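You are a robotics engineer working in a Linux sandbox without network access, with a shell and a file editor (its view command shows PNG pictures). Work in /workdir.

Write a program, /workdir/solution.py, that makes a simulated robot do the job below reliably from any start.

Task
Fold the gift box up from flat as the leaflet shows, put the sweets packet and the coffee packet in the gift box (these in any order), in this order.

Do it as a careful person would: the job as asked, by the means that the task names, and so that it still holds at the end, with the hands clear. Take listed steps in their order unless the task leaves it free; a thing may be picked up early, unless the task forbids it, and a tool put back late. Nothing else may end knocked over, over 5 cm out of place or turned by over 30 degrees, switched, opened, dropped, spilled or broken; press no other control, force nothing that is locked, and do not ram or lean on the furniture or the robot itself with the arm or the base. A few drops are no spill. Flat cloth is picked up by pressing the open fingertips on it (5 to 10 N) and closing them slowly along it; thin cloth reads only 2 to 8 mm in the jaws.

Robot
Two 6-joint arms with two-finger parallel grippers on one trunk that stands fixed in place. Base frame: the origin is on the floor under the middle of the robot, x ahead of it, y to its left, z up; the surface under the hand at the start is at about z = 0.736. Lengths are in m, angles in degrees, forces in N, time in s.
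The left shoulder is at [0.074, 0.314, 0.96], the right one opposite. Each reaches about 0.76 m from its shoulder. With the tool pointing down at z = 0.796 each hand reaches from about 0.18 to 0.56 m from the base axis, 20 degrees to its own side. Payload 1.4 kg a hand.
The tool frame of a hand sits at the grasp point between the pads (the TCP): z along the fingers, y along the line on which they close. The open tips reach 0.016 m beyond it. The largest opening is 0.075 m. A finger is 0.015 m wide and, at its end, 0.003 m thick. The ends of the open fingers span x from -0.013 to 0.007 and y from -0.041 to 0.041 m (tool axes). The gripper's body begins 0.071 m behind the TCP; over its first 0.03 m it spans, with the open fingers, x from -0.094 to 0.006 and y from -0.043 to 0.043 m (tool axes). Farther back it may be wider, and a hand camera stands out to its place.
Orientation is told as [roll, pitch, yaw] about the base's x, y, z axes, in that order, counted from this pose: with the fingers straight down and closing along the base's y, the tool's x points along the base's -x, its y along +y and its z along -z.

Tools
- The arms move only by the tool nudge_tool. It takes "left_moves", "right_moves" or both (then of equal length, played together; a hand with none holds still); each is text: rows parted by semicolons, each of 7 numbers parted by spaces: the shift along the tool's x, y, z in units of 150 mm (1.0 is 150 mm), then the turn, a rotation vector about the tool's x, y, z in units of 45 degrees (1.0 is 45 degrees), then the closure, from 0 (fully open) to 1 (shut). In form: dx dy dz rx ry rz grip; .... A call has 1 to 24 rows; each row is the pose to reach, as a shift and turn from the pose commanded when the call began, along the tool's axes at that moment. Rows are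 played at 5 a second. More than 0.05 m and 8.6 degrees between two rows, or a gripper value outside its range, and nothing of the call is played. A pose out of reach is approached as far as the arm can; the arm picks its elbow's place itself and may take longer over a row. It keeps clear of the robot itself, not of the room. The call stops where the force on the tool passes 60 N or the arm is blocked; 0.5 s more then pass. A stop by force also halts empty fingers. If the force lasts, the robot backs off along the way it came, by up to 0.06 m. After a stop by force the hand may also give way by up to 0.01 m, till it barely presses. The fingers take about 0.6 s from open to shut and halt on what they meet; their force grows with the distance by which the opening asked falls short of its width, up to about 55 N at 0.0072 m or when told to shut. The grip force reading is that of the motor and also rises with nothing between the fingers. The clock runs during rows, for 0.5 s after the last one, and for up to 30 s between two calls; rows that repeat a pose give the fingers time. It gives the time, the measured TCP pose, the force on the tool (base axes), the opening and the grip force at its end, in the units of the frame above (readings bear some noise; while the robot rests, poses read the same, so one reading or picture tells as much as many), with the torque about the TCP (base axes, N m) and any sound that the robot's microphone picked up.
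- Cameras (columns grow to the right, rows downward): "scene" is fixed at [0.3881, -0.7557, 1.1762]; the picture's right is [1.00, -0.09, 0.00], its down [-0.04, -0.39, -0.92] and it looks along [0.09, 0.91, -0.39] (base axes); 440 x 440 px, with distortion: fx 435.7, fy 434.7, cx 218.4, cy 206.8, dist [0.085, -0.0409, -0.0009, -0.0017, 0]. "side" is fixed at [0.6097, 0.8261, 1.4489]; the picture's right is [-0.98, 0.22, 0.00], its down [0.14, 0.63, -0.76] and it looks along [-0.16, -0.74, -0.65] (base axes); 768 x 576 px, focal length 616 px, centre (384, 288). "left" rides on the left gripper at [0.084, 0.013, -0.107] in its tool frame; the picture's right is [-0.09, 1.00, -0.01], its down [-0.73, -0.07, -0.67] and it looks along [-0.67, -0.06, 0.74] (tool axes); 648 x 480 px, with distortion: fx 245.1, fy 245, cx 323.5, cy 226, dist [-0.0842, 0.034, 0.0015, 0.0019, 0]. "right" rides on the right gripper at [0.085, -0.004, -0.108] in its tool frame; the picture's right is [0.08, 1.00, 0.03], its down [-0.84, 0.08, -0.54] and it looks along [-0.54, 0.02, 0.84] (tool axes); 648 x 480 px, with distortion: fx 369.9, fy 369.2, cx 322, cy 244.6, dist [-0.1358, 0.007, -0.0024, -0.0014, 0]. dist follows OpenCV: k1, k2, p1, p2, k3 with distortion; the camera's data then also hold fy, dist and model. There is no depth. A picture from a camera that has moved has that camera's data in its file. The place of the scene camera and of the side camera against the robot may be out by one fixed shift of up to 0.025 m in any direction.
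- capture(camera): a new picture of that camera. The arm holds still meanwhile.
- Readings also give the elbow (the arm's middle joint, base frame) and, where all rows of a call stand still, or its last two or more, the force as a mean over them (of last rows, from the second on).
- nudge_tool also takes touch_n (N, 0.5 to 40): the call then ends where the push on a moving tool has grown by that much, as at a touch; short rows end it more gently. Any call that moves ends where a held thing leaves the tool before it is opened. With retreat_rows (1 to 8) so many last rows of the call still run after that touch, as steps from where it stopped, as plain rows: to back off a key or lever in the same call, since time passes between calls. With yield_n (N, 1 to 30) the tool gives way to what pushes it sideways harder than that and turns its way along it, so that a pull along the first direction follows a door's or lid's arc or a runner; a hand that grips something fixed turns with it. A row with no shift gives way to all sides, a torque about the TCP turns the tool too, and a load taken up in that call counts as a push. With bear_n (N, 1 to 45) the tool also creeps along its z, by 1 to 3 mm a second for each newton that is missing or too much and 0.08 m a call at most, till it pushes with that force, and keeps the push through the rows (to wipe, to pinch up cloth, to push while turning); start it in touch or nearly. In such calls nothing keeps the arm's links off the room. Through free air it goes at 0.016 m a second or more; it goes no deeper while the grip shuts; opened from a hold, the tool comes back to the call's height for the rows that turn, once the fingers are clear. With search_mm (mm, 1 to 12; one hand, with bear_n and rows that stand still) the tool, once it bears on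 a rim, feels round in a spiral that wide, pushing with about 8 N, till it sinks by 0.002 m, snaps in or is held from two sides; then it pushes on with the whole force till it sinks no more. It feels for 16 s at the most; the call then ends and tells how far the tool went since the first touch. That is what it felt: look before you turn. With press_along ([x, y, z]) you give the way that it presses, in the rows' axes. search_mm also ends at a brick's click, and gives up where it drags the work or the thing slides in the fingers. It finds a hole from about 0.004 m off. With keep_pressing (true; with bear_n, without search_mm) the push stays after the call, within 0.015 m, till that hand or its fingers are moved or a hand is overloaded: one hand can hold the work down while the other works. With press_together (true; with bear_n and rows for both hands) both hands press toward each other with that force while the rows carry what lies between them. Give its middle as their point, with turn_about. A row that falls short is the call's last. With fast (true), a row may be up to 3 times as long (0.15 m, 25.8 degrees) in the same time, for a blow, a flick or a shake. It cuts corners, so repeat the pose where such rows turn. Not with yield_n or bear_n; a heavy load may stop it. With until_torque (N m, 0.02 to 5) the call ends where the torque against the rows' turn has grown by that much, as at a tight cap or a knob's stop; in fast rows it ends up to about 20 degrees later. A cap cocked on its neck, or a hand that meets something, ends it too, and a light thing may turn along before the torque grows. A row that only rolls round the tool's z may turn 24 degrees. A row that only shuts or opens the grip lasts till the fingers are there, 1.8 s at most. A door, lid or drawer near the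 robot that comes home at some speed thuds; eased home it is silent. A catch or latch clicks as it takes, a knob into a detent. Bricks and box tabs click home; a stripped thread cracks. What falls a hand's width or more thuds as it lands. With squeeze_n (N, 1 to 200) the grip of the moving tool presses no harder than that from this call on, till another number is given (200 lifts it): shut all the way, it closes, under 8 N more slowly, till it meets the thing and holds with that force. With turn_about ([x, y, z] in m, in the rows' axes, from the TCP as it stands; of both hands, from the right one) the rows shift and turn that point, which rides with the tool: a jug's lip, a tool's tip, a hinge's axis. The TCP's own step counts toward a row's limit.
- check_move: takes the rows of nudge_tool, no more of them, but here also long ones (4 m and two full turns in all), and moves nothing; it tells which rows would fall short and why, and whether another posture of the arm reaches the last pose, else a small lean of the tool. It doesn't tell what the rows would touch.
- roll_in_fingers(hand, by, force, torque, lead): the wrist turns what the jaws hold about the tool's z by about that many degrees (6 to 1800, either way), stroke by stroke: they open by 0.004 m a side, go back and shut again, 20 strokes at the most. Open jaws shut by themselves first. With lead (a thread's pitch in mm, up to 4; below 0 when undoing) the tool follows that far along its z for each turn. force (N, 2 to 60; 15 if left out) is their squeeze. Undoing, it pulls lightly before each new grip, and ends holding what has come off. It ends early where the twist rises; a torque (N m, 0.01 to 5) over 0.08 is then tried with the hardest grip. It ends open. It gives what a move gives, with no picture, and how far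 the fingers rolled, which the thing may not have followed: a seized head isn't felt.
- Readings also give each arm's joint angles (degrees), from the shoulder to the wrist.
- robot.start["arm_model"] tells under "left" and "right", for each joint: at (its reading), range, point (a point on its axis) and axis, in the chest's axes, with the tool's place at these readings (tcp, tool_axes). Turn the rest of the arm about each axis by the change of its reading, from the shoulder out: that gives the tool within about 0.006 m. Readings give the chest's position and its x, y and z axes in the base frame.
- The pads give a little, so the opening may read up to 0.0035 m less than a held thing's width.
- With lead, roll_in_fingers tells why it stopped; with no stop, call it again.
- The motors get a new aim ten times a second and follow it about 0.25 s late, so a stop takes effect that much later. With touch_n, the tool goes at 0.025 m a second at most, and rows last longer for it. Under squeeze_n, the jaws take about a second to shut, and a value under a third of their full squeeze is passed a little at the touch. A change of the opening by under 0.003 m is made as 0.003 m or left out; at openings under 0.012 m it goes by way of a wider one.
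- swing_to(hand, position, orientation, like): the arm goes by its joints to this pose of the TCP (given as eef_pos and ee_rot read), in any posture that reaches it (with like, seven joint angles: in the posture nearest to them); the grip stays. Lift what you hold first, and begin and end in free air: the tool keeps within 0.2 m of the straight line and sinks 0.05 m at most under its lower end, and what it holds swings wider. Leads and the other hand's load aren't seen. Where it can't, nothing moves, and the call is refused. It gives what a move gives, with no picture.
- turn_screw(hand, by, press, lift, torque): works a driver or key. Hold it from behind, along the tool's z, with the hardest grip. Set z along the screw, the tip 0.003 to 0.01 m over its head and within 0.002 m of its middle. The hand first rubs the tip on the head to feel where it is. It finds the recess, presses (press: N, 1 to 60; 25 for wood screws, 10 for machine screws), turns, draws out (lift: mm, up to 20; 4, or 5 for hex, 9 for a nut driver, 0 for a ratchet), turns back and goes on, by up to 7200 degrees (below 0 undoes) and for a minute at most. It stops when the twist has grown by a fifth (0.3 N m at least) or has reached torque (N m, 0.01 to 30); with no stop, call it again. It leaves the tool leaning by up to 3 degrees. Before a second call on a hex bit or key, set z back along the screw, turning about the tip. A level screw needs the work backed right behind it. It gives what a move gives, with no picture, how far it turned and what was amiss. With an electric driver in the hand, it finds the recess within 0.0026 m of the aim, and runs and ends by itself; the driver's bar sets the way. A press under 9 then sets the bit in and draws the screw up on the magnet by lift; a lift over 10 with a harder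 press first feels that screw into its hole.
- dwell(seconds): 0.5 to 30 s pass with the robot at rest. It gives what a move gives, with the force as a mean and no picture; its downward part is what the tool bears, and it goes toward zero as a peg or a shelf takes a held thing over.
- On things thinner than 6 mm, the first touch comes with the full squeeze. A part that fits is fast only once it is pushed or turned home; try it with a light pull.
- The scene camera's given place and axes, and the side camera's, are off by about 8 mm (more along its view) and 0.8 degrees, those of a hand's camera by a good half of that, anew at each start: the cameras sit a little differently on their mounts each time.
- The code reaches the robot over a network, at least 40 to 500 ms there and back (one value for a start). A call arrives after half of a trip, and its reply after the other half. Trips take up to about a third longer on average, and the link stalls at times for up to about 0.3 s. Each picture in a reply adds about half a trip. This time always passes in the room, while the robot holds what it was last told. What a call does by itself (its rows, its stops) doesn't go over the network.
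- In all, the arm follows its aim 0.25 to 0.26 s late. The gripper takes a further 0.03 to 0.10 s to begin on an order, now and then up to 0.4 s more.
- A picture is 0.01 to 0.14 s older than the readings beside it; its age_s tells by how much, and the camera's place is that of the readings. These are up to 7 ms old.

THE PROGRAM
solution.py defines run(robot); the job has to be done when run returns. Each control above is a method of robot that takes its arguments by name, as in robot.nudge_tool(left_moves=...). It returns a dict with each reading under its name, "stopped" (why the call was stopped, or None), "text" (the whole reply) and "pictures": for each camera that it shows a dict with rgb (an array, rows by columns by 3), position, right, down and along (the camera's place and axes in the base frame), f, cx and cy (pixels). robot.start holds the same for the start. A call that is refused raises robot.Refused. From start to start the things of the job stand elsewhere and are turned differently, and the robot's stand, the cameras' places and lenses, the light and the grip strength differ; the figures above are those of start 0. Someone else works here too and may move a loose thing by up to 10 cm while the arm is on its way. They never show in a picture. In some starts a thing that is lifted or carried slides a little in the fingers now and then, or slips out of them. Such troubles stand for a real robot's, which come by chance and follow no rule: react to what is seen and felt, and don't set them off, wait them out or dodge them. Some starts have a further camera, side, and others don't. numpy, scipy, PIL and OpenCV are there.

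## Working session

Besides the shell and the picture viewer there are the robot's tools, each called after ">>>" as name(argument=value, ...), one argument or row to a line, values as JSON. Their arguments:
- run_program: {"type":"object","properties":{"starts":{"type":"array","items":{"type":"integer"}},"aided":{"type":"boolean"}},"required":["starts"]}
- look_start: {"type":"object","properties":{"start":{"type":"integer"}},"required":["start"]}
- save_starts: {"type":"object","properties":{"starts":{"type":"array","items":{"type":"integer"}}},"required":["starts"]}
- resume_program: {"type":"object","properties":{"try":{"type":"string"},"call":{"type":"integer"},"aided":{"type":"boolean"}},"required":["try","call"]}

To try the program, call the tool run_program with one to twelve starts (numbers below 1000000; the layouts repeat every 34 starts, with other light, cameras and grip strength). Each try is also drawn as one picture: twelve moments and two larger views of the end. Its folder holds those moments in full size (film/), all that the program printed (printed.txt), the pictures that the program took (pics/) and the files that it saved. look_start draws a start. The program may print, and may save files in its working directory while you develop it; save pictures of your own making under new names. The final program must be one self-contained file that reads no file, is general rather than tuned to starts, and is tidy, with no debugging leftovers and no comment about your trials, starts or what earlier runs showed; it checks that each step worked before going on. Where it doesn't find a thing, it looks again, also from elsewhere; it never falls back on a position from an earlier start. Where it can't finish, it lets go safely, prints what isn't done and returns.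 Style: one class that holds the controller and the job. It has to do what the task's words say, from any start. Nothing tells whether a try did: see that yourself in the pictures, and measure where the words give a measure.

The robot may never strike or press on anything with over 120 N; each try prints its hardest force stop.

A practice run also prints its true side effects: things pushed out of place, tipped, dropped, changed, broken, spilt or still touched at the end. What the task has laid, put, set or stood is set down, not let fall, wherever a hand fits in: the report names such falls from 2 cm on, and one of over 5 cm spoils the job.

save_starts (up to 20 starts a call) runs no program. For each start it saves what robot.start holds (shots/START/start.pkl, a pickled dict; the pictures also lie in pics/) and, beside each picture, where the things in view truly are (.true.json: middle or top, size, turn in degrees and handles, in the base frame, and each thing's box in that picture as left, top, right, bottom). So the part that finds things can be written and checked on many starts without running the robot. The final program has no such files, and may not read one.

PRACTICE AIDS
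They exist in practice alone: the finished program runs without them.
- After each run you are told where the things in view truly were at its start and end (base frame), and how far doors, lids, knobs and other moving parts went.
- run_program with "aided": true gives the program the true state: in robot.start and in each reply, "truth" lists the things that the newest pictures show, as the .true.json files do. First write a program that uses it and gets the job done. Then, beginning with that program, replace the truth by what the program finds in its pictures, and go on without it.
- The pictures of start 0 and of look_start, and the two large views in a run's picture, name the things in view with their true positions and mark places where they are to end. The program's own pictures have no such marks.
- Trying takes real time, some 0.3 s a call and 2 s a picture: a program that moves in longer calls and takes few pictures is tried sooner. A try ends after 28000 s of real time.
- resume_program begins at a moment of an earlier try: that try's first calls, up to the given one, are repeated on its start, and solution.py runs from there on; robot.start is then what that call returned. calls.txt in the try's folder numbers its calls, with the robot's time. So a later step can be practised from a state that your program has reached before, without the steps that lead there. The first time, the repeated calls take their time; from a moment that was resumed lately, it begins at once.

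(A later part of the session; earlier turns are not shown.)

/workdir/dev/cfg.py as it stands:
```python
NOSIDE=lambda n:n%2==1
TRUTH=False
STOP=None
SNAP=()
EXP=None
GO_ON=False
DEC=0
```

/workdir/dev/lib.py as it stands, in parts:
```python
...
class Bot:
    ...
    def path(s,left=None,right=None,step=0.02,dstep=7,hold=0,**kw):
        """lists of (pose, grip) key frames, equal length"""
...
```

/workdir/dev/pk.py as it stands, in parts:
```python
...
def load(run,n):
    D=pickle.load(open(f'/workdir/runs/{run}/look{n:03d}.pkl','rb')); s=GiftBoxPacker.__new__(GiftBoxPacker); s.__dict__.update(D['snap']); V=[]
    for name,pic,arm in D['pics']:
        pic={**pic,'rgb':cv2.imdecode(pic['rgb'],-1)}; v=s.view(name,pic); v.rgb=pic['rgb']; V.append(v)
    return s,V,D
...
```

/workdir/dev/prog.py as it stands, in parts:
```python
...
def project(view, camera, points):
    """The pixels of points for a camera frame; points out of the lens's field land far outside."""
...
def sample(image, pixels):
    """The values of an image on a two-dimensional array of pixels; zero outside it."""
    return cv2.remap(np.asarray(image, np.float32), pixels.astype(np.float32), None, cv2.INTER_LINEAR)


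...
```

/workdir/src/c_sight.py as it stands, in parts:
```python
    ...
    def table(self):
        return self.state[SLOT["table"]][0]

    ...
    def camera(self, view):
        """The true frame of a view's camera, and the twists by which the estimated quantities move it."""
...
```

```bash
cd /workdir && cat src/e_fold.py src/f_job.py
```

```text
    # ---------------------------------------------------------------- the long walls

    def at(self, place, turn, opening=None, force=(0, 0, 0), point=TIP):
        """A way point given in the box frame."""
        box = self.on_table(self.place())
        return key(carry(box, place), box[:3, :3] @ turn, opening, box[:3, :3] @ force, point)

    def prying(self, side, wall, roll, width=68):
        """A way point with one fingertip on the floor and the other rolled up with the wall's edge."""
        edge = WALL_CREASE + WALL_HEIGHT * cos(self.angle("wall", wall))
        return self.at((wall * (edge + 1 - width), side * 45, CARD), rot(-wall * roll * Y) @ across(side, 0),
                       force=-34 * Z, point=fingertip(-side * wall, width))

    def break_crease(self, side, wall):
        """Lifts a flat wall a little: one finger pins the floor, the other grips the edge and rolls up."""
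        beyond = WALL_CREASE + WALL_HEIGHT * cos(self.angle("wall", wall)) + self.margins[0]
        landing = rot(wall * 2.5 * Y) @ across(side, 0)
        over = self.at((wall * beyond, side * 45, 10), landing, OPEN, point=fingertip(side * wall, OPEN))
        landed = self.at((wall * (beyond - OPEN / 2), side * 45, CARD / 2), landing, force=-3 * Z)
        self.travel({side: raised(over, 60)})
        self.doubt([("wall", wall)], [12], range(0, 60, 2))
        self.move(side, over, step=10, free=True)
        self.move(side, landed, changed(landed, force=-30 * Z), step=4, force_step=6)
        self.note("landed", side)
        self.move(side, self.aim(side, opening=45), hold=4, squeeze_n=18)
        self.note("sq", side)
        if self.width(side) > 54:
            rolls = [self.prying(side, wall, roll, self.width(side)) for roll in np.linspace(0, 29, 10)]
            self.move(side, *rolls, hold=15)
            self.note("roll", side)
            self.move(side, raised(rolls[5], 0), turn_step=5)
        self.move(side, raised(self.aim(side), 3), force_step=8)
        self.grip(side, OPEN)
        self.look()
        if self.angle("wall", wall) < 3:
            self.margins = np.roll(self.margins, -1)

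    @staticmethod
    def wall_span(angle, depth):
        """The opening at which the jaws just hold a wall; below 82 degrees it lies slantwise in them."""
        slant = np.maximum(0, 82 - angle)
        return CARD / cos(slant) + depth * tan(slant)

    def astride(self, side, wall, angle, depth=26, slack=(0, 0), lowest=None, press=0):
        """A way point with the jaws round a wall's edge: shut, or with slack outside and inside it."""
        lean = rot(wall * (90 - max(angle, 82)) * Y)
        turn = lean @ across(side)
        width = min(OPEN, self.wall_span(angle, depth) + sum(slack))
        edge = (wall * WALL_CREASE, side * 60, CARD / 2) + rot(wall * (90 - angle) * Y) @ (wall * CARD / 2, 0, WALL_HEIGHT)
        place = edge + lean @ (wall * (slack[0] - width / 2), 0, -depth)
        if lowest is not None:
            place += lean[:, 2] * (lowest - place[2] + np.abs(turn[2, :2]) @ (6, width / 2 + 3.3)) / lean[2, 2]
        return self.at(place, turn, width if any(slack) else 0, -press * Z)

    def wedge_up(self, side, wall):
        """Shuts the jaws on a slanting wall, which sets it upright, and creases it beyond that."""
        angle = self.angle("wall", wall)
        depth = min(30, WALL_HEIGHT * sin(angle) - 2)
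        around = self.astride(side, wall, angle, depth, (7, 17), lowest=1)
        self.travel({side: raised(around, 70)})
        self.doubt([("wall", wall)], [60], range(0, 110, 3))
        self.move(side, raised(around, 9), step=12, free=True)
        self.move(side, around, self.astride(side, wall, angle, depth, (-4, 28), lowest=1), step=5, hold=2)
        self.note("down", side)
        self.state[SLOT["box"]] -= 3 * wall * rot(self.place()[2] * Z) @ X
        self.move(side, self.astride(side, wall, angle, depth, lowest=1), hold=4, squeeze_n=30)
        self.note("sq", side)
        angles = np.arange(angle, 82, 0.25)
        rows = np.cumsum(np.maximum(-np.gradient(self.wall_span(angles, depth)) / 2, 0.25 / 4))
        self.move(side, *(self.astride(side, wall, passed, depth)
                          for passed in np.interp(np.arange(1, rows[-1] + 1), rows, angles)), hold=2)
        self.note("up", side)
        self.move(side, *(self.astride(side, wall, passed, depth, press=5) for passed in np.linspace(82, 114, 7)),
                  hold=14, squeeze_n=60)
        self.note("114", side)
        if not 1 < self.width(side) < 8:
            raise RuntimeError("the wall has slipped out of the jaws")
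        self.move(side, *(self.astride(side, wall, passed, depth) for passed in np.linspace(110, 88, 5)))
        for_other_wall = self.station(side * self.sideways(), 105 if wall == FAR else 70)
        self.draw_box(side, wall, self.station() if self.stands(-wall) else for_other_wall, depth)
        self.note("drawn", side)
        self.grip(side, 40)
        self.look()

    def draw_box(self, side, wall, goal, depth=26):
        """Draws the box to a place by the wall in the jaws; it is turned near the robot."""
        start = self.place()
        turning = abs(sin(start[2]))
        midway = goal[0] - 30 * turning, goal[1] + (side * 100 - goal[1]) * turning, start[2]
        path = []
        for self.state[SLOT["box"]] in np.linspace(midway, goal, 2 + int(abs(start[2]) / 8)):
            path.append(self.astride(side, wall, 88, depth))
        self.move(side, *path, step=15)

    def stands(self, wall):
        return self.angle("wall", wall) > 42

    def turn_frame_round(self):
        """The blank is the same from both ends, so its frame may be taken either way round."""
        self.state[SLOT["box"][2]] -= np.copysign(180, self.place()[2])
        for wall, angle in [(wall, self.angle("wall", -wall)) for wall in WALLS]:
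            self.assume(("wall", wall), angle, 1)

    def strain(self, side, wall):
        """How awkward it is for a hand to raise a wall where the blank lies now."""
        ends = [self.prying(side, wall, roll) for roll in (-6, 32)]
        ends += [self.astride(side, wall, angle, 14) for angle in (15, 118)]
        if self.stands(wall) or not self.reaches(side, *ends):
            return np.inf
        spot = ends[0].pose[:2, 3]
        stretch = abs(length(spot - self.arms[side].points[0, :2]) - 380)
        too_near = max(0, max(290, self.table_edge + 10 + 0.18 * abs(spot[1])) - spot[0])
        return stretch + 4 * too_near + 1.5 * abs(self.place()[2]) - 200 * (self.angle("wall", wall) > 6)

    def raise_wall(self):
        """Takes the handiest of the long walls a step further."""
        options = []
        for turned in (True, False):
            self.turn_frame_round()
            options += [(self.strain(side, wall), turned, side, wall) for side, wall in product(SIDES, WALLS)]
        strain, turned, side, wall = min(options)
        if np.isinf(strain):
            self.pull_blank_nearer()
            return
        if turned:
            self.turn_frame_round()
        self.note(f"{WALL_NAME[wall]} {strain:.0f} {turned}", side)
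        self.stand_aside(-side)
        if self.angle("wall", wall) < 10:
            self.break_crease(side, wall)
        else:
            self.wedge_up(side, wall)

    def hold(self, side, wall, y=0):
        """Has one hand hold the box down at its station by a wall, which it keeps upright."""
        if self.holder != (side, wall):
            self.release()
            angle = self.angle("wall", wall)
            around = self.astride(side, wall, angle, slack=(14, 18))
            self.travel({side: raised(around, 55)})
            self.doubt([("wall", wall)], [88], range(30, 120, 3))
            self.move(side, around, free=True)
            self.move(side, self.astride(side, wall, angle), hold=4, squeeze_n=50)
            self.move(side, *(self.astride(side, wall, passed) for passed in np.linspace(angle, 88, 8)))
            self.note("pinched", side)
            self.holder = side, wall
        elif length(self.place() - self.station(y)) < 15 and self.width(side) > 1:
            return
        if not 1 < self.width(side) < 8:
            raise RuntimeError("the wall is not in the jaws")
        self.draw_box(side, wall, self.station(y))
        self.move(side, self.astride(side, wall, 88, press=8), hold=1)
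        self.look()

    def push(self, side, *way_points, **options):
        """Works on the held box. The holding arm braces itself, and tells how far the box gave way."""
        braced = self.aim(-side, force=-way_points[-1].force * (0.8, 0.8, 0) - 10 * Z)
        self.move_both({side: way_points, -side: [self.aim(-side)] * (len(way_points) - 1) + [braced]}, **options)
        self.state[SLOT["box"][:2]] = self.anchor + carry(self.tool(-side), TIP)[:2]

    def release(self):
        if self.holder:
            self.hold(*self.holder)
            (side, wall), self.holder = self.holder, None
            self.doubt([("wall", wall)], [80], range(30, 120, 3))
            self.move(side, self.aim(side, opening=38, force=0 * Z), hold=2)
            self.look()

    def push_wall_over(self, wall):
        """Folds a wall far inward, so that it springs back no farther than upright."""
        self.hold(RIGHT, -wall)

        def behind(angle, push=0, clear=0):
            x, z = (WALL_HEIGHT * cos(angle) + 7, 42) if angle < 90 else (44 * cos(angle), 44 * sin(angle))
            force = push * np.array([-wall * sin(angle), 0, cos(angle)])
            return self.at((wall * (WALL_CREASE + x + clear), 50, CARD + z), across(LEFT), 0, force)

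        start = self.angle("wall", wall)
        self.travel({LEFT: raised(behind(start, clear=12), 50)})
        self.doubt([("wall", wall)], [82], range(30, 120, 3))
        self.move(LEFT, behind(start, clear=12), free=True)
        self.push(LEFT, behind(start), behind(95, 3), step=6)
        for stroke in range(10):
            x, _, z = carry(inverse(self.on_table(self.place())) @ self.tool(LEFT), TIP)
            reached = np.arctan2(z - CARD, wall * x - WALL_CREASE) / RAD
            self.note(f"at{reached:.0f}", LEFT)
            if reached > 140:
                break
            self.push(LEFT, behind(np.clip(reached + 20, 100, 152), 4 + stroke / 2), step=5, force_step=2)
        self.push(LEFT, self.aim(LEFT), hold=15)
        self.note("over", LEFT)
        self.push(LEFT, *(behind(angle, 1) for angle in np.linspace(140, 80, 6)), behind(80, clear=8))
        self.look()

    # ---------------------------------------------------------------- the ears and the ends

    def fold_ear(self, wall, side):
        """Pushes an ear far round, so that it springs back to stand across the box's end."""
        self.hold(-side, wall)
        lean = rot(wall * (90 - max(75, self.angle("wall", wall))) * Y)

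        def behind(angle):
            offset = lean @ rot(side * wall * angle * Z) @ (wall * (5 + 8 * abs(sin(angle))), side * 40, 38)
            return self.at((wall * WALL_CREASE, side * EAR_CREASE, CARD / 2) + offset, across(side, 22), 0)

        start = self.angle("ear", wall, side) - 25
        self.travel({side: raised(behind(start), 50)})
        self.doubt([("ear", wall, side)], [88], range(-12, 130, 3))
        self.move(side, behind(start), free=True)
        self.move(side, *(behind(angle) for angle in np.linspace(start, 155, 18)), hold=18)
        self.note("ear", side)
        self.move(side, *(behind(angle) for angle in range(145, 55, -15)))
        self.look()

    def at_end(self, side, out, height, lean, opening=0, force=(0, 0), finger=1):
        """A way point for the outer (1) or inner (-1) fingertip, the hand leaning out over the end."""
        return self.at((3 * max(0, lean - 45) - 8, side * out, height), rot(-side * lean * X) @ facing(0), opening,
                       (0, side * force[0], force[1]), fingertip(side * finger, opening))

    def doubt_end(self, side):
        shapes = (0, 0), (20, 25), (55, 10), (55, 35), (50, 60), (90, 5)
        self.doubt([(part, side) for part in ("outer", "top", "inner")], (90, 75, 103),
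                   [(outer, *shape) for outer in range(0, 71, 5) for shape in shapes] + [(85, 75, 103), (90, 75, 103)])

    def raise_end(self, side, bent):
        """Tips the box to get a finger under its end flap, and pushes the outer wall upright.

        A straight flap is first swung up by its end, until it stays raised enough to reach the outer wall.
        """
        held, under = self.aim(-side), 160 if bent else 215
        self.travel({side: self.at_end(side, 280, 90, 55)})
        self.move_both({-side: [raised(held, 35)], side: [self.at_end(side, 255, 12, 55)]}, free=True)
        self.move(side, self.at_end(side, under, 6, 55), step=12)
        self.move_both({-side: [held], side: [self.at_end(side, under - 10, 28, 55)]}, step=8)
        self.note("lift", side)
        if not bent:
            self.push(side, *(self.at_end(side, *spot, 55) for spot in ((185, 60), (152, 82), (128, 88))),
                      step=10, hold=10)
            self.note("swung", side)
            self.push(side, *(self.at_end(side, *spot, 55) for spot in ((165, 72), (195, 40), (160, 17))), step=12)
            self.note("back", side)
        self.push(side, self.at_end(side, 146, 29, 55), self.at_end(side, 130, 41, 55),
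                  self.at_end(side, END_CREASE, 44, 55, force=(-3, 0)), step=8, hold=15)
        self.note("upright", side)

    def rolling(self, side, bend):
        """A way point with one finger on the inner wall, bent over so far, and one backing the outer wall."""
        out = END_CREASE - END_TOP * sin(bend / 2) - 41 * sin(bend) + CARD * cos(bend)
        height = CARD / 2 + END_HEIGHT + END_TOP * cos(bend / 2) + 41 * cos(bend) + CARD * sin(bend)
        lean = np.interp(bend, (0, 90, 130), (45, 25, 0))
        return self.at_end(side, out, height, lean, (117 - out) / cos(lean),
                           (-2.5 * cos(bend), -2.5 * sin(bend)), finger=-1)

    def roll_end_over(self, side):
        """Stands the outer wall up and rolls the inner wall over the ears, also if it was bent before."""
        lying = self.angle("outer", side) < 25
        bent = self.angle("top", side) + self.angle("inner", side) > 60
        if lying:
            self.fold_ears(side)
        self.hold(-side, FAR, -side * 50)
        self.doubt_end(side)
        if bent and not lying:
            self.travel({side: self.at_end(side, 185, 100, 45, 60)})
            self.move(side, self.at_end(side, 180, 22, 45, 60), free=True)
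            ahead = self.at_end(side, 140, 28, 45, 60), self.at_end(side, 112, 40, 40, 60, (-2, 0))
        else:
            self.raise_end(side, bent)
            ahead = self.at_end(side, 118, 60, 50), self.at_end(side, 120, 97, 45)
        if not (bent and lying):
            self.push(side, *ahead, step=10)
            self.push(side, *(self.rolling(side, bend) for bend in np.arange(90 * bent, 136, 3.75)), hold=4)
            self.note("rolled", side)
            self.push(side, self.at_end(side, 114, 14, 0, 36, (0, -3)), step=4, hold=6)
            self.note("deep", side)
            self.seat_tabs(side)
        self.look()

    def seat_tabs(self, side):
        """Shuts the jaws slowly while they stroke down the double wall, so that its tabs catch in their slots."""
        def astride(height, opening, push=0):
            return self.at_end(side, 107 + opening / 2, height, 0, opening, (0, -push))

        self.move(side, *(self.at_end(side, 114, 12, 0, opening, (0, -2)) for opening in np.linspace(33, 13.2, 7)),
                  hold=2)
        self.note("narrow", side)
        for delay in (2, 3, 1, 2):
            if self.clicks:
                break
            self.move(side, astride(27, 13.2, -5), step=8, hold=2)
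            self.note("top", side)
            stroke = enumerate(np.linspace((24, -2), (7, 11), 8))
            self.move(side, *(astride(height, 13.2 if row < delay else 9.3, push) for row, (height, push) in stroke),
                      hold=3, squeeze_n=16)
            self.note("stroke", side)
            self.move(side, astride(10, 9.3), astride(12, 13.2), hold=2, squeeze_n=200)
        self.move(side, astride(14, 26), hold=2)

    def press_end_home(self, side):
        """Presses on a rolled end's top, the fingertips staggered across its inner edge, until the tabs click."""
        top = self.at((0, side * (END_CREASE - 8), END_HEIGHT + 4), facing(side * 35), 11)
        self.withdraw({side: raised(top, 25)})
        self.move(side, raised(top, 8), free=True)
        self.move(side, top, changed(top, force=-19 * Z), force_step=2.5, hold=10)
        self.note("press", side)
        landed = self.lag(side)[2] < 20
        self.move(side, top, force_step=6)
        if landed and self.clicks:
            self.note_locked(side)
        else:
            self.doubt_end(side)
        self.look()

    def stays_rolled(self, side):
        return self.clicks or self.angle("outer", side) > 75

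    def lock_end(self, side):
        self.achieve(f"rolling the {SIDE_NAME[side]} end over", lambda: self.stays_rolled(side),
                     lambda: self.roll_end_over(side), 6)
        self.hold(-side, FAR, -side * 50)
        self.press_end_home(side)
        if self.stays_rolled(side) and not self.clicks:
            self.withdraw({side: self.at_end(side, 122, 85, 0, 35)})
            self.doubt_end(side)
            self.move(side, self.at_end(side, 120, 20, 0, 35), step=8)
            self.seat_tabs(side)
            self.look()

    # ---------------------------------------------------------------- the job

    def let_go(self):
        """Opens both hands and takes them up and apart, whatever they were doing; a holding hand goes last."""
        order = sorted(SIDES, key=lambda side: side not in self.free_sides())
        self.holder = self.carried = None
        for side in order * 2:
            tool = self.tool(side)
            tip, turn = carry(tool, TIP), tool[:3, :3]
            opening, missing = min(OPEN, self.width(side) + 24), self.table() + 95 - tip[2]
            above = tip + missing * Z
            if missing > 15:
                try:
                    self.move(side, key(tip, turn), *[key(tip, turn, opening)] * 4, key(above, turn),
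                              key(above + 50 * side * Y * (side * tip[1] < 250), turn), step=15, squeeze_n=200)
                except RuntimeError as trouble:
                    print(f"While letting go: {trouble}")
        for side in SIDES:
            self.synchronise(side)
        for crease in filter(lambda name: name[0] in ("wall", "ear") and self.angle(*name) > 20, PANELS):
            self.doubt([crease], [self.angle(*crease)], range(0, 130, 3))

    def achieve(self, goal, done, action, tries=4):
        """Repeats an action until its goal is seen to be reached."""
        for _ in range(tries):
            if done():
                return
            try:
                action()
            except RuntimeError as trouble:
                print(f"Setback with {goal}: {trouble}")
                self.let_go()
                self.look_round()
        if not done():
            raise RuntimeError(f"{goal} did not succeed")

    def prepare(self):
        self.calibrate()
        self.look_round()
        self.note_table_edge()

    def make_room(self):
        for name in PACKETS:
            self.achieve(f"putting the {name} aside", lambda: not self.in_the_way(name), lambda: self.put_aside(name))
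        self.look()

    def raise_walls(self):
        self.achieve("raising the long walls", lambda: all(map(self.stands, WALLS)), self.raise_wall, 20)
        self.achieve("creasing the near wall", lambda: self.angle("wall", NEAR) > 76, lambda: self.push_wall_over(NEAR))

    def fold_ears(self, *sides):
        for wall, side in ((FAR, LEFT), (NEAR, LEFT), (NEAR, RIGHT), (FAR, RIGHT)):
            if side in (sides or SIDES):
                self.achieve(f"folding the {WALL_NAME[wall]} {SIDE_NAME[side]} ear",
                             lambda: self.angle("ear", wall, side) > 72, lambda: self.fold_ear(wall, side))

    def fold_ends(self):
        for side in (RIGHT, LEFT):
            self.clicks = 0
            self.achieve(f"locking the {SIDE_NAME[side]} end", lambda: side in self.locked, lambda: self.lock_end(side))
        self.release()

    def pack_packets(self):
        self.achieve("packing the packets", lambda: len(self.packed) == len(PACKETS),
                     lambda: self.pack(next(name for name in PACKETS if name not in self.packed)), 10)

    def work(self):
        steps = [self.prepare, self.make_room, self.raise_walls, self.fold_ears, self.fold_ends, self.pack_packets]
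        try:
            while steps:
                steps[0]()
                steps.pop(0)
            print("The box is folded and both packets are in it.")
        except RuntimeError as trouble:
            self.let_go()
            print(f"Stopped: {trouble}. Not done: " + ", ".join(step.__name__.replace("_", " ") for step in steps))


def run(robot):
    GiftBoxPacker(robot).work()
```

```bash
cd /workdir && ls runs | tail -8; ls runs/057_start36 | head -30; ls runs/057_start36/film; cat dev/show.py | head -40; cat dev/devrun.py; cat dev/sol_dev.py
```

```text
056_start63
056_start64
057_start36
057_start41
057_start55
057_start60
057_start62
057_start63
calls.txt
film
film.png
log.txt
look001.pkl
look002.pkl
look003.pkl
look004.pkl
look005.pkl
look006.pkl
look007.pkl
look008.pkl
look009.pkl
look010.pkl
look011.pkl
look012.pkl
look013.pkl
look014.pkl
look015.pkl
look016.pkl
look017.pkl
look018.pkl
look019.pkl
look020.pkl
look021.pkl
look022.pkl
look023.pkl
look024.pkl
look025.pkl
look026.pkl
00_0s.png
01_20s.png
02_57s.png
03_82s.png
04_102s.png
05_149s.png
06_180s.png
07_229s.png
08_271s.png
09_320s.png
10_377s.png
11_394s.png
import sys,pickle,cv2,numpy as np,glob
run=sorted(glob.glob('/workdir/runs/*'))[-1] if sys.argv[1]=='-' else glob.glob(f'/workdir/runs/{sys.argv[1]}*')[0]
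n=int(sys.argv[2]) if len(sys.argv)>2 else 4
half=float(sys.argv[3]) if len(sys.argv)>3 else 0.24
sel=sys.argv[4] if len(sys.argv)>4 else ':'
rec=pickle.load(open(run+'/rec.pkl','rb')); rec=eval(f'rec[{sel}]') if ':' in sel else [rec[int(i)] for i in sel.split(',')]
W=1800//n; H=W*3//4; ims=[]
for e in rec:
    p=e['pic']; im=p['rgb'][:,:,::-1].copy()
    if e['cam'] in('side','scene') and 'gift box' in e['th']:
        c=np.array(e['th']['gift box']['centre'])+[0,0,0.04]-p['position']; z=c@p['along']
        u=p['cx']+p['f']*(c@p['right'])/z; v=p['cy']+p['f']*(c@p['down'])/z; r=p['f']*half/z; k=W/2/r
        im=cv2.warpAffine(im,np.array([[k,0,W/2-k*u],[0,k,H/2-k*v]]),(W,H),flags=cv2.INTER_CUBIC)
    else: im=cv2.resize(im,(W,H),interpolation=cv2.INTER_AREA)
    im=(255*(im/255.)**0.7).astype(np.uint8)
    cv2.putText(im,e['tag'],(4,16),0,0.55,(0,255,255),2); ims.append(im)
while len(ims)%n: ims.append(ims[0]*0)
cv2.imwrite('/workdir/tmp/m.png',np.vstack([np.hstack(ims[i:i+n]) for i in range(0,len(ims),n)]))
"""logging / resuming subclass"""
import sys,os,pickle,copy,time,glob,importlib,traceback,builtins
sys.path.insert(0,'/workdir/dev')
import prog
from prog import *
import cfg
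I=lambda v:str(np.round(v).astype(int).tolist()).replace(' ','')
ORDER=[('wall',-1),('wall',1)]+[c for s in SIDES for c in(('ear',-1,s),('ear',1,s),('outer',s),('top',s),('inner',s))]
def fmt(a):
    g=lambda i,j:','.join('-' if a.get(c) is None else f'{a[c]:.{cfg.DEC if c[0] in ("outer","top","inner") and a[c]>30 else 0}f}' for c in ORDER[i:j]).replace('-0','0')
    return f"W[{g(0,2)}] L[{g(2,4)}|{g(4,7)}] R[{g(7,9)}|{g(9,12)}]".replace('|0,0,0','').replace(' L[0,0]','').replace(' R[0,0]','')
class Spy:
    def __init__(s,robot,dev): s._r=robot; s._d=dev; s.start=robot.start; s.Refused=robot.Refused
    def __getattr__(s,n):
        def f(**k):
            r=getattr(s._r,n)(**k); s._d.heard(r); return r
        return f
class Dev(GiftBoxPacker):
    def __init__(s,robot):
        s.f=open('log.txt','a'); s.th={}; s.names={}; s.fresh=set(); s.stage=0; s.nlook=0; s.t0=time.time(); s.states=[]
        prog.print=lambda *a:s.log('PRINT',*a)
        if robot.start['time']>0.05:
            S=pickle.load(open('/workdir/tmp/state.pkl','rb')); s.carried=None; s.__dict__.update(S); s.robot=Spy(robot,s); s.views=[]; s.log('resumed',S['reading']['time'],robot.start['time'])
        else:
            super().__init__(Spy(robot,s))
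        n=int(os.getcwd().rsplit('start',1)[1]) if 'start' in os.getcwd() else 0
        if cfg.NOSIDE(n): s.fixed_cameras=['scene']
        s.log('cams',s.fixed_cameras); s.heard(robot.start)
    def log(s,*a): print(*a,file=s.f); s.f.flush()
    def heard(s,r):
        if 'truth' in r:
            s.fresh={t['name'] for t in r['truth']}; s.th.update({t['name']:t for t in r['truth']})
        for l in r['text'].split('\n'):
            if not l.startswith(('left_','right_','chest','time','left joints','right joints','taken','stops so far')): s.log('   !!',l[:200])
    def true_place(s):
        t=s.th['gift box']; y0=s.place()[2]; y=t['yaw']-90; a,c='gift box left outer wall','gift box right outer wall'
        if a in s.fresh and c in s.fresh:
            d=np.array(s.th[a]['pivot'])-s.th[c]['pivot']; y=np.degrees(np.arctan2(d[1],d[0]))-90
        return np.array([t['centre'][0]*1e3,t['centre'][1]*1e3,(y-y0+90)%180-90+y0])
    def true_angles(s):
        B=inverse(s.on_table(s.true_place())); o={}
        for n,t in s.th.items():
            if 'now' not in t: continue
            if n in s.fresh:
                x,y=(int(v) for v in np.sign(carry(B,np.array(t['pivot'])*1e3)[:2]))
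                s.names[n]=('ear',x,y) if 'ear' in n else ('outer',y) if 'outer' in n else ('top',y) if 'top' in n else ('inner',y) if 'inner' in n else ('wall',x)
            if n in s.names: o[s.names[n]]=t['now']
        return o
    def note(s,tag,side):
        s.keep(tag,False); o=f"  {len(s.states)-1}[{tag}] {s.reading['time']:.0f}s "; B=s.on_table(s.place())
        if 'gift box' in s.th: o+=f"m{I(s.true_place()+s.err-s.place())}"+(f" tilt{s.th['gift box']['tilt']}" if s.th['gift box']['tilt'] else '')+' '+fmt(s.true_angles())
        s.log(o+f" |{SIDE_NAME[side][0]} {I(carry(inverse(B)@s.tool(side),s.arms[side].point))} lag{I(s.lag(side))} F{I(s.read(side,'force'))} w{s.width(side):.0f}")
        if tag in cfg.SNAP: s.robot.capture(camera=s.fixed_cameras[-1])
    def view(s,name,picture):
        v=super().view(name,picture); v.pic={**picture,'rgb':cv2.imencode('.png',picture['rgb'])[1]}
        v.arm=copy.deepcopy(s.arms.get(name)); return v
    def snapshot(s):
        d={k:v for k,v in vars(s).items() if k not in('robot','f','views','states','t0')}; d['reading']={k:v for k,v in s.reading.items() if k!='pictures'}; return copy.deepcopy(d)
    def record(s,kind,views,args,snap):
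        s.nlook+=1; pickle.dump(dict(kind=kind,snap=snap,args=args,pics=[(v.name,v.pic,v.arm) for v in views]),open(f'look{s.nlook:03d}.pkl','wb'))
    def locate_box(s,*a,**k):
        s.record('box',s.views,(a,k),s.snapshot()); q=super().locate_box(*a,**k); o=f"look{s.nlook} {s.reading['time']:.0f}s q{q:.2f} {I(s.place())} {fmt({c:s.angle(*c) for c in ORDER})}"
        if 'gift box' in s.th:
            s.err=s.place()-s.true_place(); T=s.true_angles(); o+=f" err{I(s.err)} z{s.table()-s.th['gift box']['foot_top_z'][0]*1e3:.0f}"
            if max([abs(s.angle(*c)-v) for c,v in T.items()]+[0])>4: o+=' TRUE '+fmt(T)
            if cfg.TRUTH:
                for c,v in T.items(): s.state[SLOT[c]]=v
                q=1
        s.log(o); return q
    def perr(s,name):
        t=s.th.get(name+' packet')
        if not t: return ''
        d=s.packets[name]-[t['centre'][0]*1e3,t['centre'][1]*1e3,t['yaw']]; d[2]=(d[2]+90)%180-90; return f'err{I(d)}'+(f" tilt{t['tilt']}" if t['tilt'] else '')
    def locate_packet(s,name,views,*a):
        s.record('packet',views,(name,a),s.snapshot()); o=super().locate_packet(name,views,*a); s.scores=getattr(s,'scores',[])[-1:]+[round(o[1]/len(views),2)]; return o
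    def find_packet(s,name): super().find_packet(name); s.log(f'find{s.nlook}',name,I(s.packets[name]),s.scores,s.perr(name))
    def look_under_hand(s,name,side):
        o=super().look_under_hand(name,side); s.log(f'under{s.nlook}',name,I(s.packets[name]),s.scores[-1],s.perr(name)); return o
    def note_table_edge(s): super().note_table_edge(); s.log('edge',round(s.table_edge),'offsets',*[s.offsets(h).round(1) for h in SIDES],*[I(s.state[SLOT['mount',h]][:3]) for h in SIDES])
    def keep(s,goal,say=True):
        f=open('states.pkl','ab'); pickle.dump(s.snapshot(),f); f.close(); s.states.append(goal)
        if say: s.log(f'== {len(s.states)-1} {goal}')
    def achieve(s,goal,done,action,*a):
        def act():
            s.keep(goal)
            if s.states.count(goal)>(12 if 'rais' in goal else 4): raise KeyError('dev limit')
            action()
        return super().achieve(goal,done,act,*a)
    def work(s):
        names=['prepare','make_room','raise_walls','fold_ears','fold_ends','pack_packets']
        try:
            if cfg.EXP:
                import exp; getattr(exp,cfg.EXP)(s)
                if not cfg.GO_ON: return
            while s.stage<len(names):
                getattr(s,names[s.stage])(); s.stage+=1
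                if names[s.stage-1]==cfg.STOP: s.keep('end'); break
            s.log('DONE')
        except RuntimeError as e: s.log('GAVE UP',e); s.let_go()
        except KeyError as e: s.log('GAVE UP',e)
        except Exception: s.log(traceback.format_exc()[-900:])
        s.log(f"time {s.reading['time']:.0f} real {time.time()-s.t0:.0f} cpu {time.process_time():.0f}")
import sys; sys.path.insert(0,'/workdir/dev')
from devrun import Dev
def run(robot):
    Dev(robot).work()
```

```bash
cd /workdir && grep -n "edge" runs/057_start36/log.txt | cut -c1-200; head -12 runs/057_start36/log.txt | cut -c1-200; cat dev/pk.py; cat > dev/lk.py <<'EOF'
"""montage of the pictures of looks: lk.py RUN_startN n1 n2 ..."""
import sys,pickle,cv2,numpy as np
sys.path.insert(0,'/workdir/dev')
import prog
run=sys.argv[1]; rows=[]
for n in sys.argv[2:]:
    d=pickle.load(open(f'/workdir/runs/{run}/look{int(n):03d}.pkl','rb')); ims=[]
    for name,pic,arm in d['pics']:
        im=cv2.imdecode(pic['rgb'],1)[:,:,::-1]; k=480/im.shape[0]; ims.append(cv2.resize(im,None,fx=k,fy=k))
    rows.append(np.hstack(ims))
W=max(r.shape[1] for r in rows)
cv2.imwrite('/workdir/tmp/m.png',np.vstack([np.pad(r,((0,0),(0,W-r.shape[1]),(0,0))) for r in rows]))
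EOF
python3 dev/lk.py 057_start36 21 22
```

```text
9:edge 313 offsets [-1.1  0.5 -0.2  2.9  0.7 -1.8] [ 1.2 -0.6  0.7 -1.5 -0.1 -3.5] [3,-2,-1] [-1,-1,0]
cams ['scene', 'side']
look1 4s q0.93 [469,-82,18] W[0,0] err[-2,1,1] z-1
look2 9s q0.92 [470,-81,18] W[0,0] err[-1,2,1] z-1
look3 14s q0.92 [469,-79,19] W[0,0] err[-2,4,1] z-0
look4 19s q0.91 [470,-77,19] W[0,0] err[-1,6,1] z-0
look5 23s q0.92 [469,-77,19] W[0,0] err[-2,6,1] z-0
find7 sweets [419,231,-64] [0.5, 0.03] err[-6,8,5]
find9 coffee [521,-413,-48] [0.18, 0.64] err[5,6,1]
edge 313 offsets [-1.1  0.5 -0.2  2.9  0.7 -1.8] [ 1.2 -0.6  0.7 -1.5 -0.1 -3.5] [3,-2,-1] [-1,-1,0]
== 0 putting the sweets aside
under10 sweets [417,230,-70] 0.8 err[-8,7,-1]
  1[lowered] 41s m[0,0,0] W[0,0] |l [50,305,21] lag[-1,2,-2] F[0,-1,3] w75
"""pk.py RUN N...: show packet looks"""
import sys,pickle; sys.path.insert(0,'/workdir/dev')
from prog import *
def load(run,n):
    D=pickle.load(open(f'/workdir/runs/{run}/look{n:03d}.pkl','rb')); s=GiftBoxPacker.__new__(GiftBoxPacker); s.__dict__.update(D['snap']); V=[]
    for name,pic,arm in D['pics']:
        pic={**pic,'rgb':cv2.imdecode(pic['rgb'],-1)}; v=s.view(name,pic); v.rgb=pic['rgb']; V.append(v)
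    return s,V,D
if __name__=='__main__':
    T=[]
    for a in sys.argv[1:]:
        run,n=a.split(':'); s,V,D=load(run,int(n)); name,args=D['args']; p,sc=s.locate_packet(name,V,*args); print(a,name,p.round(),round(sc/len(V),2))
        for v in V:
            im=v.rgb.copy(); m=np.uint8(v.colours[name]>0.5); im[cv2.morphologyEx(m,cv2.MORPH_GRADIENT,disc(1))>0]=(255,255,0); T.append(cv2.resize(im,(432,320)))
    T+=[T[0]*0]*(-len(T)%3); cv2.imwrite('/workdir/tmp/m.png',np.vstack([np.hstack(T[i:i+3]) for i in range(0,len(T),3)])[...,::-1])
```

View /workdir/tmp/m.png

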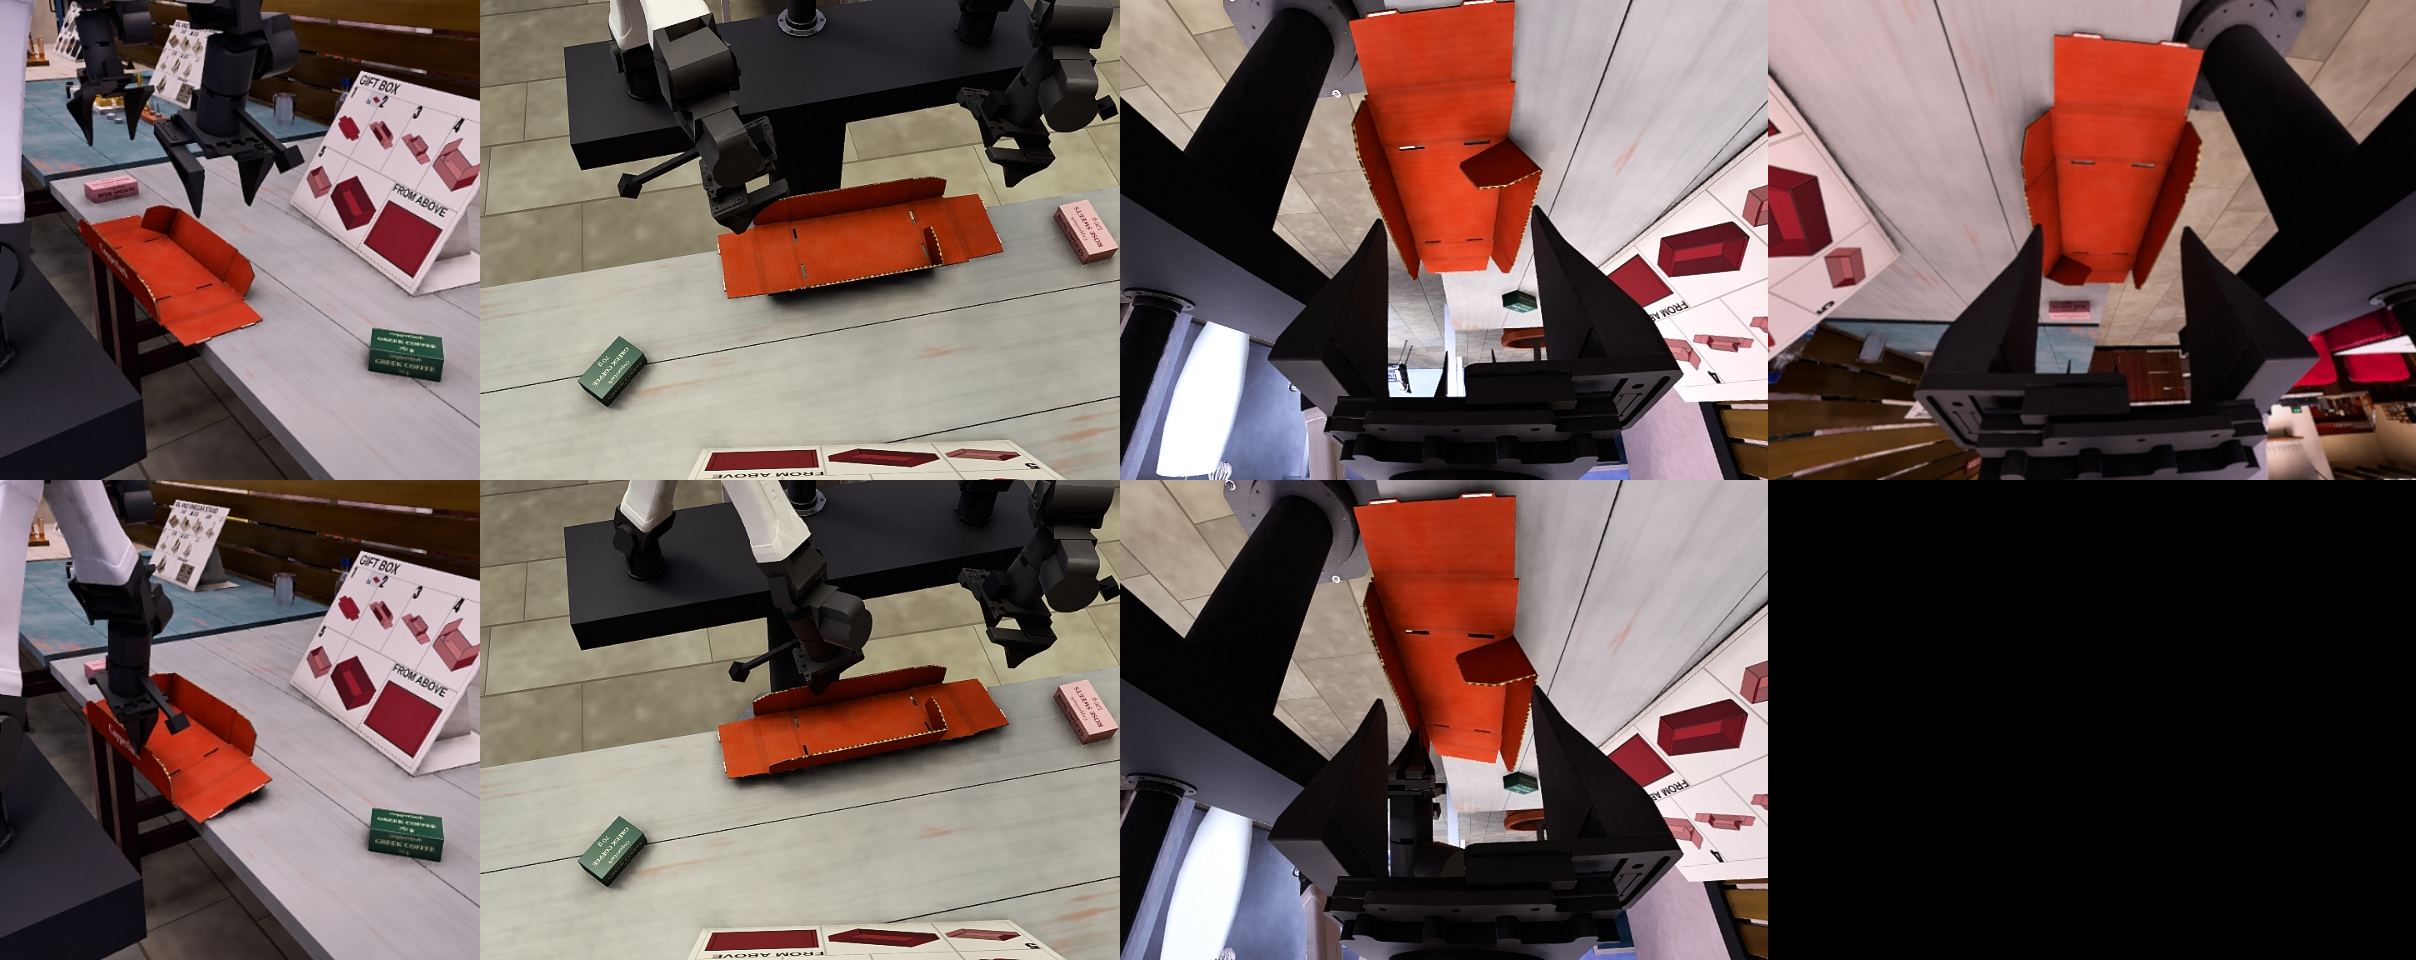

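```bash
cd /workdir && ls -d runs/*/look005.pkl | tr '\n' ' '; cat > dev/ortho.py <<'EOF'
import sys; sys.path.insert(0,'/workdir/dev')
from pk import *
R=[]
for run in sys.argv[1:]:
    s,V,D=load(run,5); T=[]
    xs=np.arange(150,560,3.); ys=np.arange(-600,600,3.)
    grid=np.concatenate(np.meshgrid(xs,ys,s.table()),-1)
    for v in V:
        if v.name=='side': continue
        im=sample(v.rgb,project(v,s.camera(v)[0],grid)); T.append(np.uint8(np.clip(im/s.whites[v.name]*170,0,255)))
    im=np.hstack(T).copy(); cv2.putText(im,run,(4,16),0,0.55,(255,255,0),2); R.append(im)
R+=[R[0]*0]*(-len(R)%4)
cv2.imwrite('/workdir/tmp/m.png',np.vstack([np.hstack(R[i:i+4]) for i in range(0,len(R),4)])[...,::-1])
EOF
python3 dev/ortho.py 057_start36 057_start41 057_start55 057_start60 057_start62 057_start63 056_start64 056_start57
```

```text
runs/041_start4/look005.pkl runs/044_start24/look005.pkl runs/044_start4/look005.pkl runs/048_start0/look005.pkl runs/048_start19/look005.pkl runs/048_start24/look005.pkl runs/048_start5/look005.pkl runs/052_start0/look005.pkl runs/052_start19/look005.pkl runs/052_start31/look005.pkl runs/052_start5/look005.pkl runs/056_start55/look005.pkl runs/056_start57/look005.pkl runs/056_start60/look005.pkl runs/056_start62/look005.pkl runs/056_start63/look005.pkl runs/056_start64/look005.pkl runs/057_start36/look005.pkl runs/057_start41/look005.pkl runs/057_start55/look005.pkl runs/057_start60/look005.pkl runs/057_start62/look005.pkl runs/057_start63/look005.pkl 
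```

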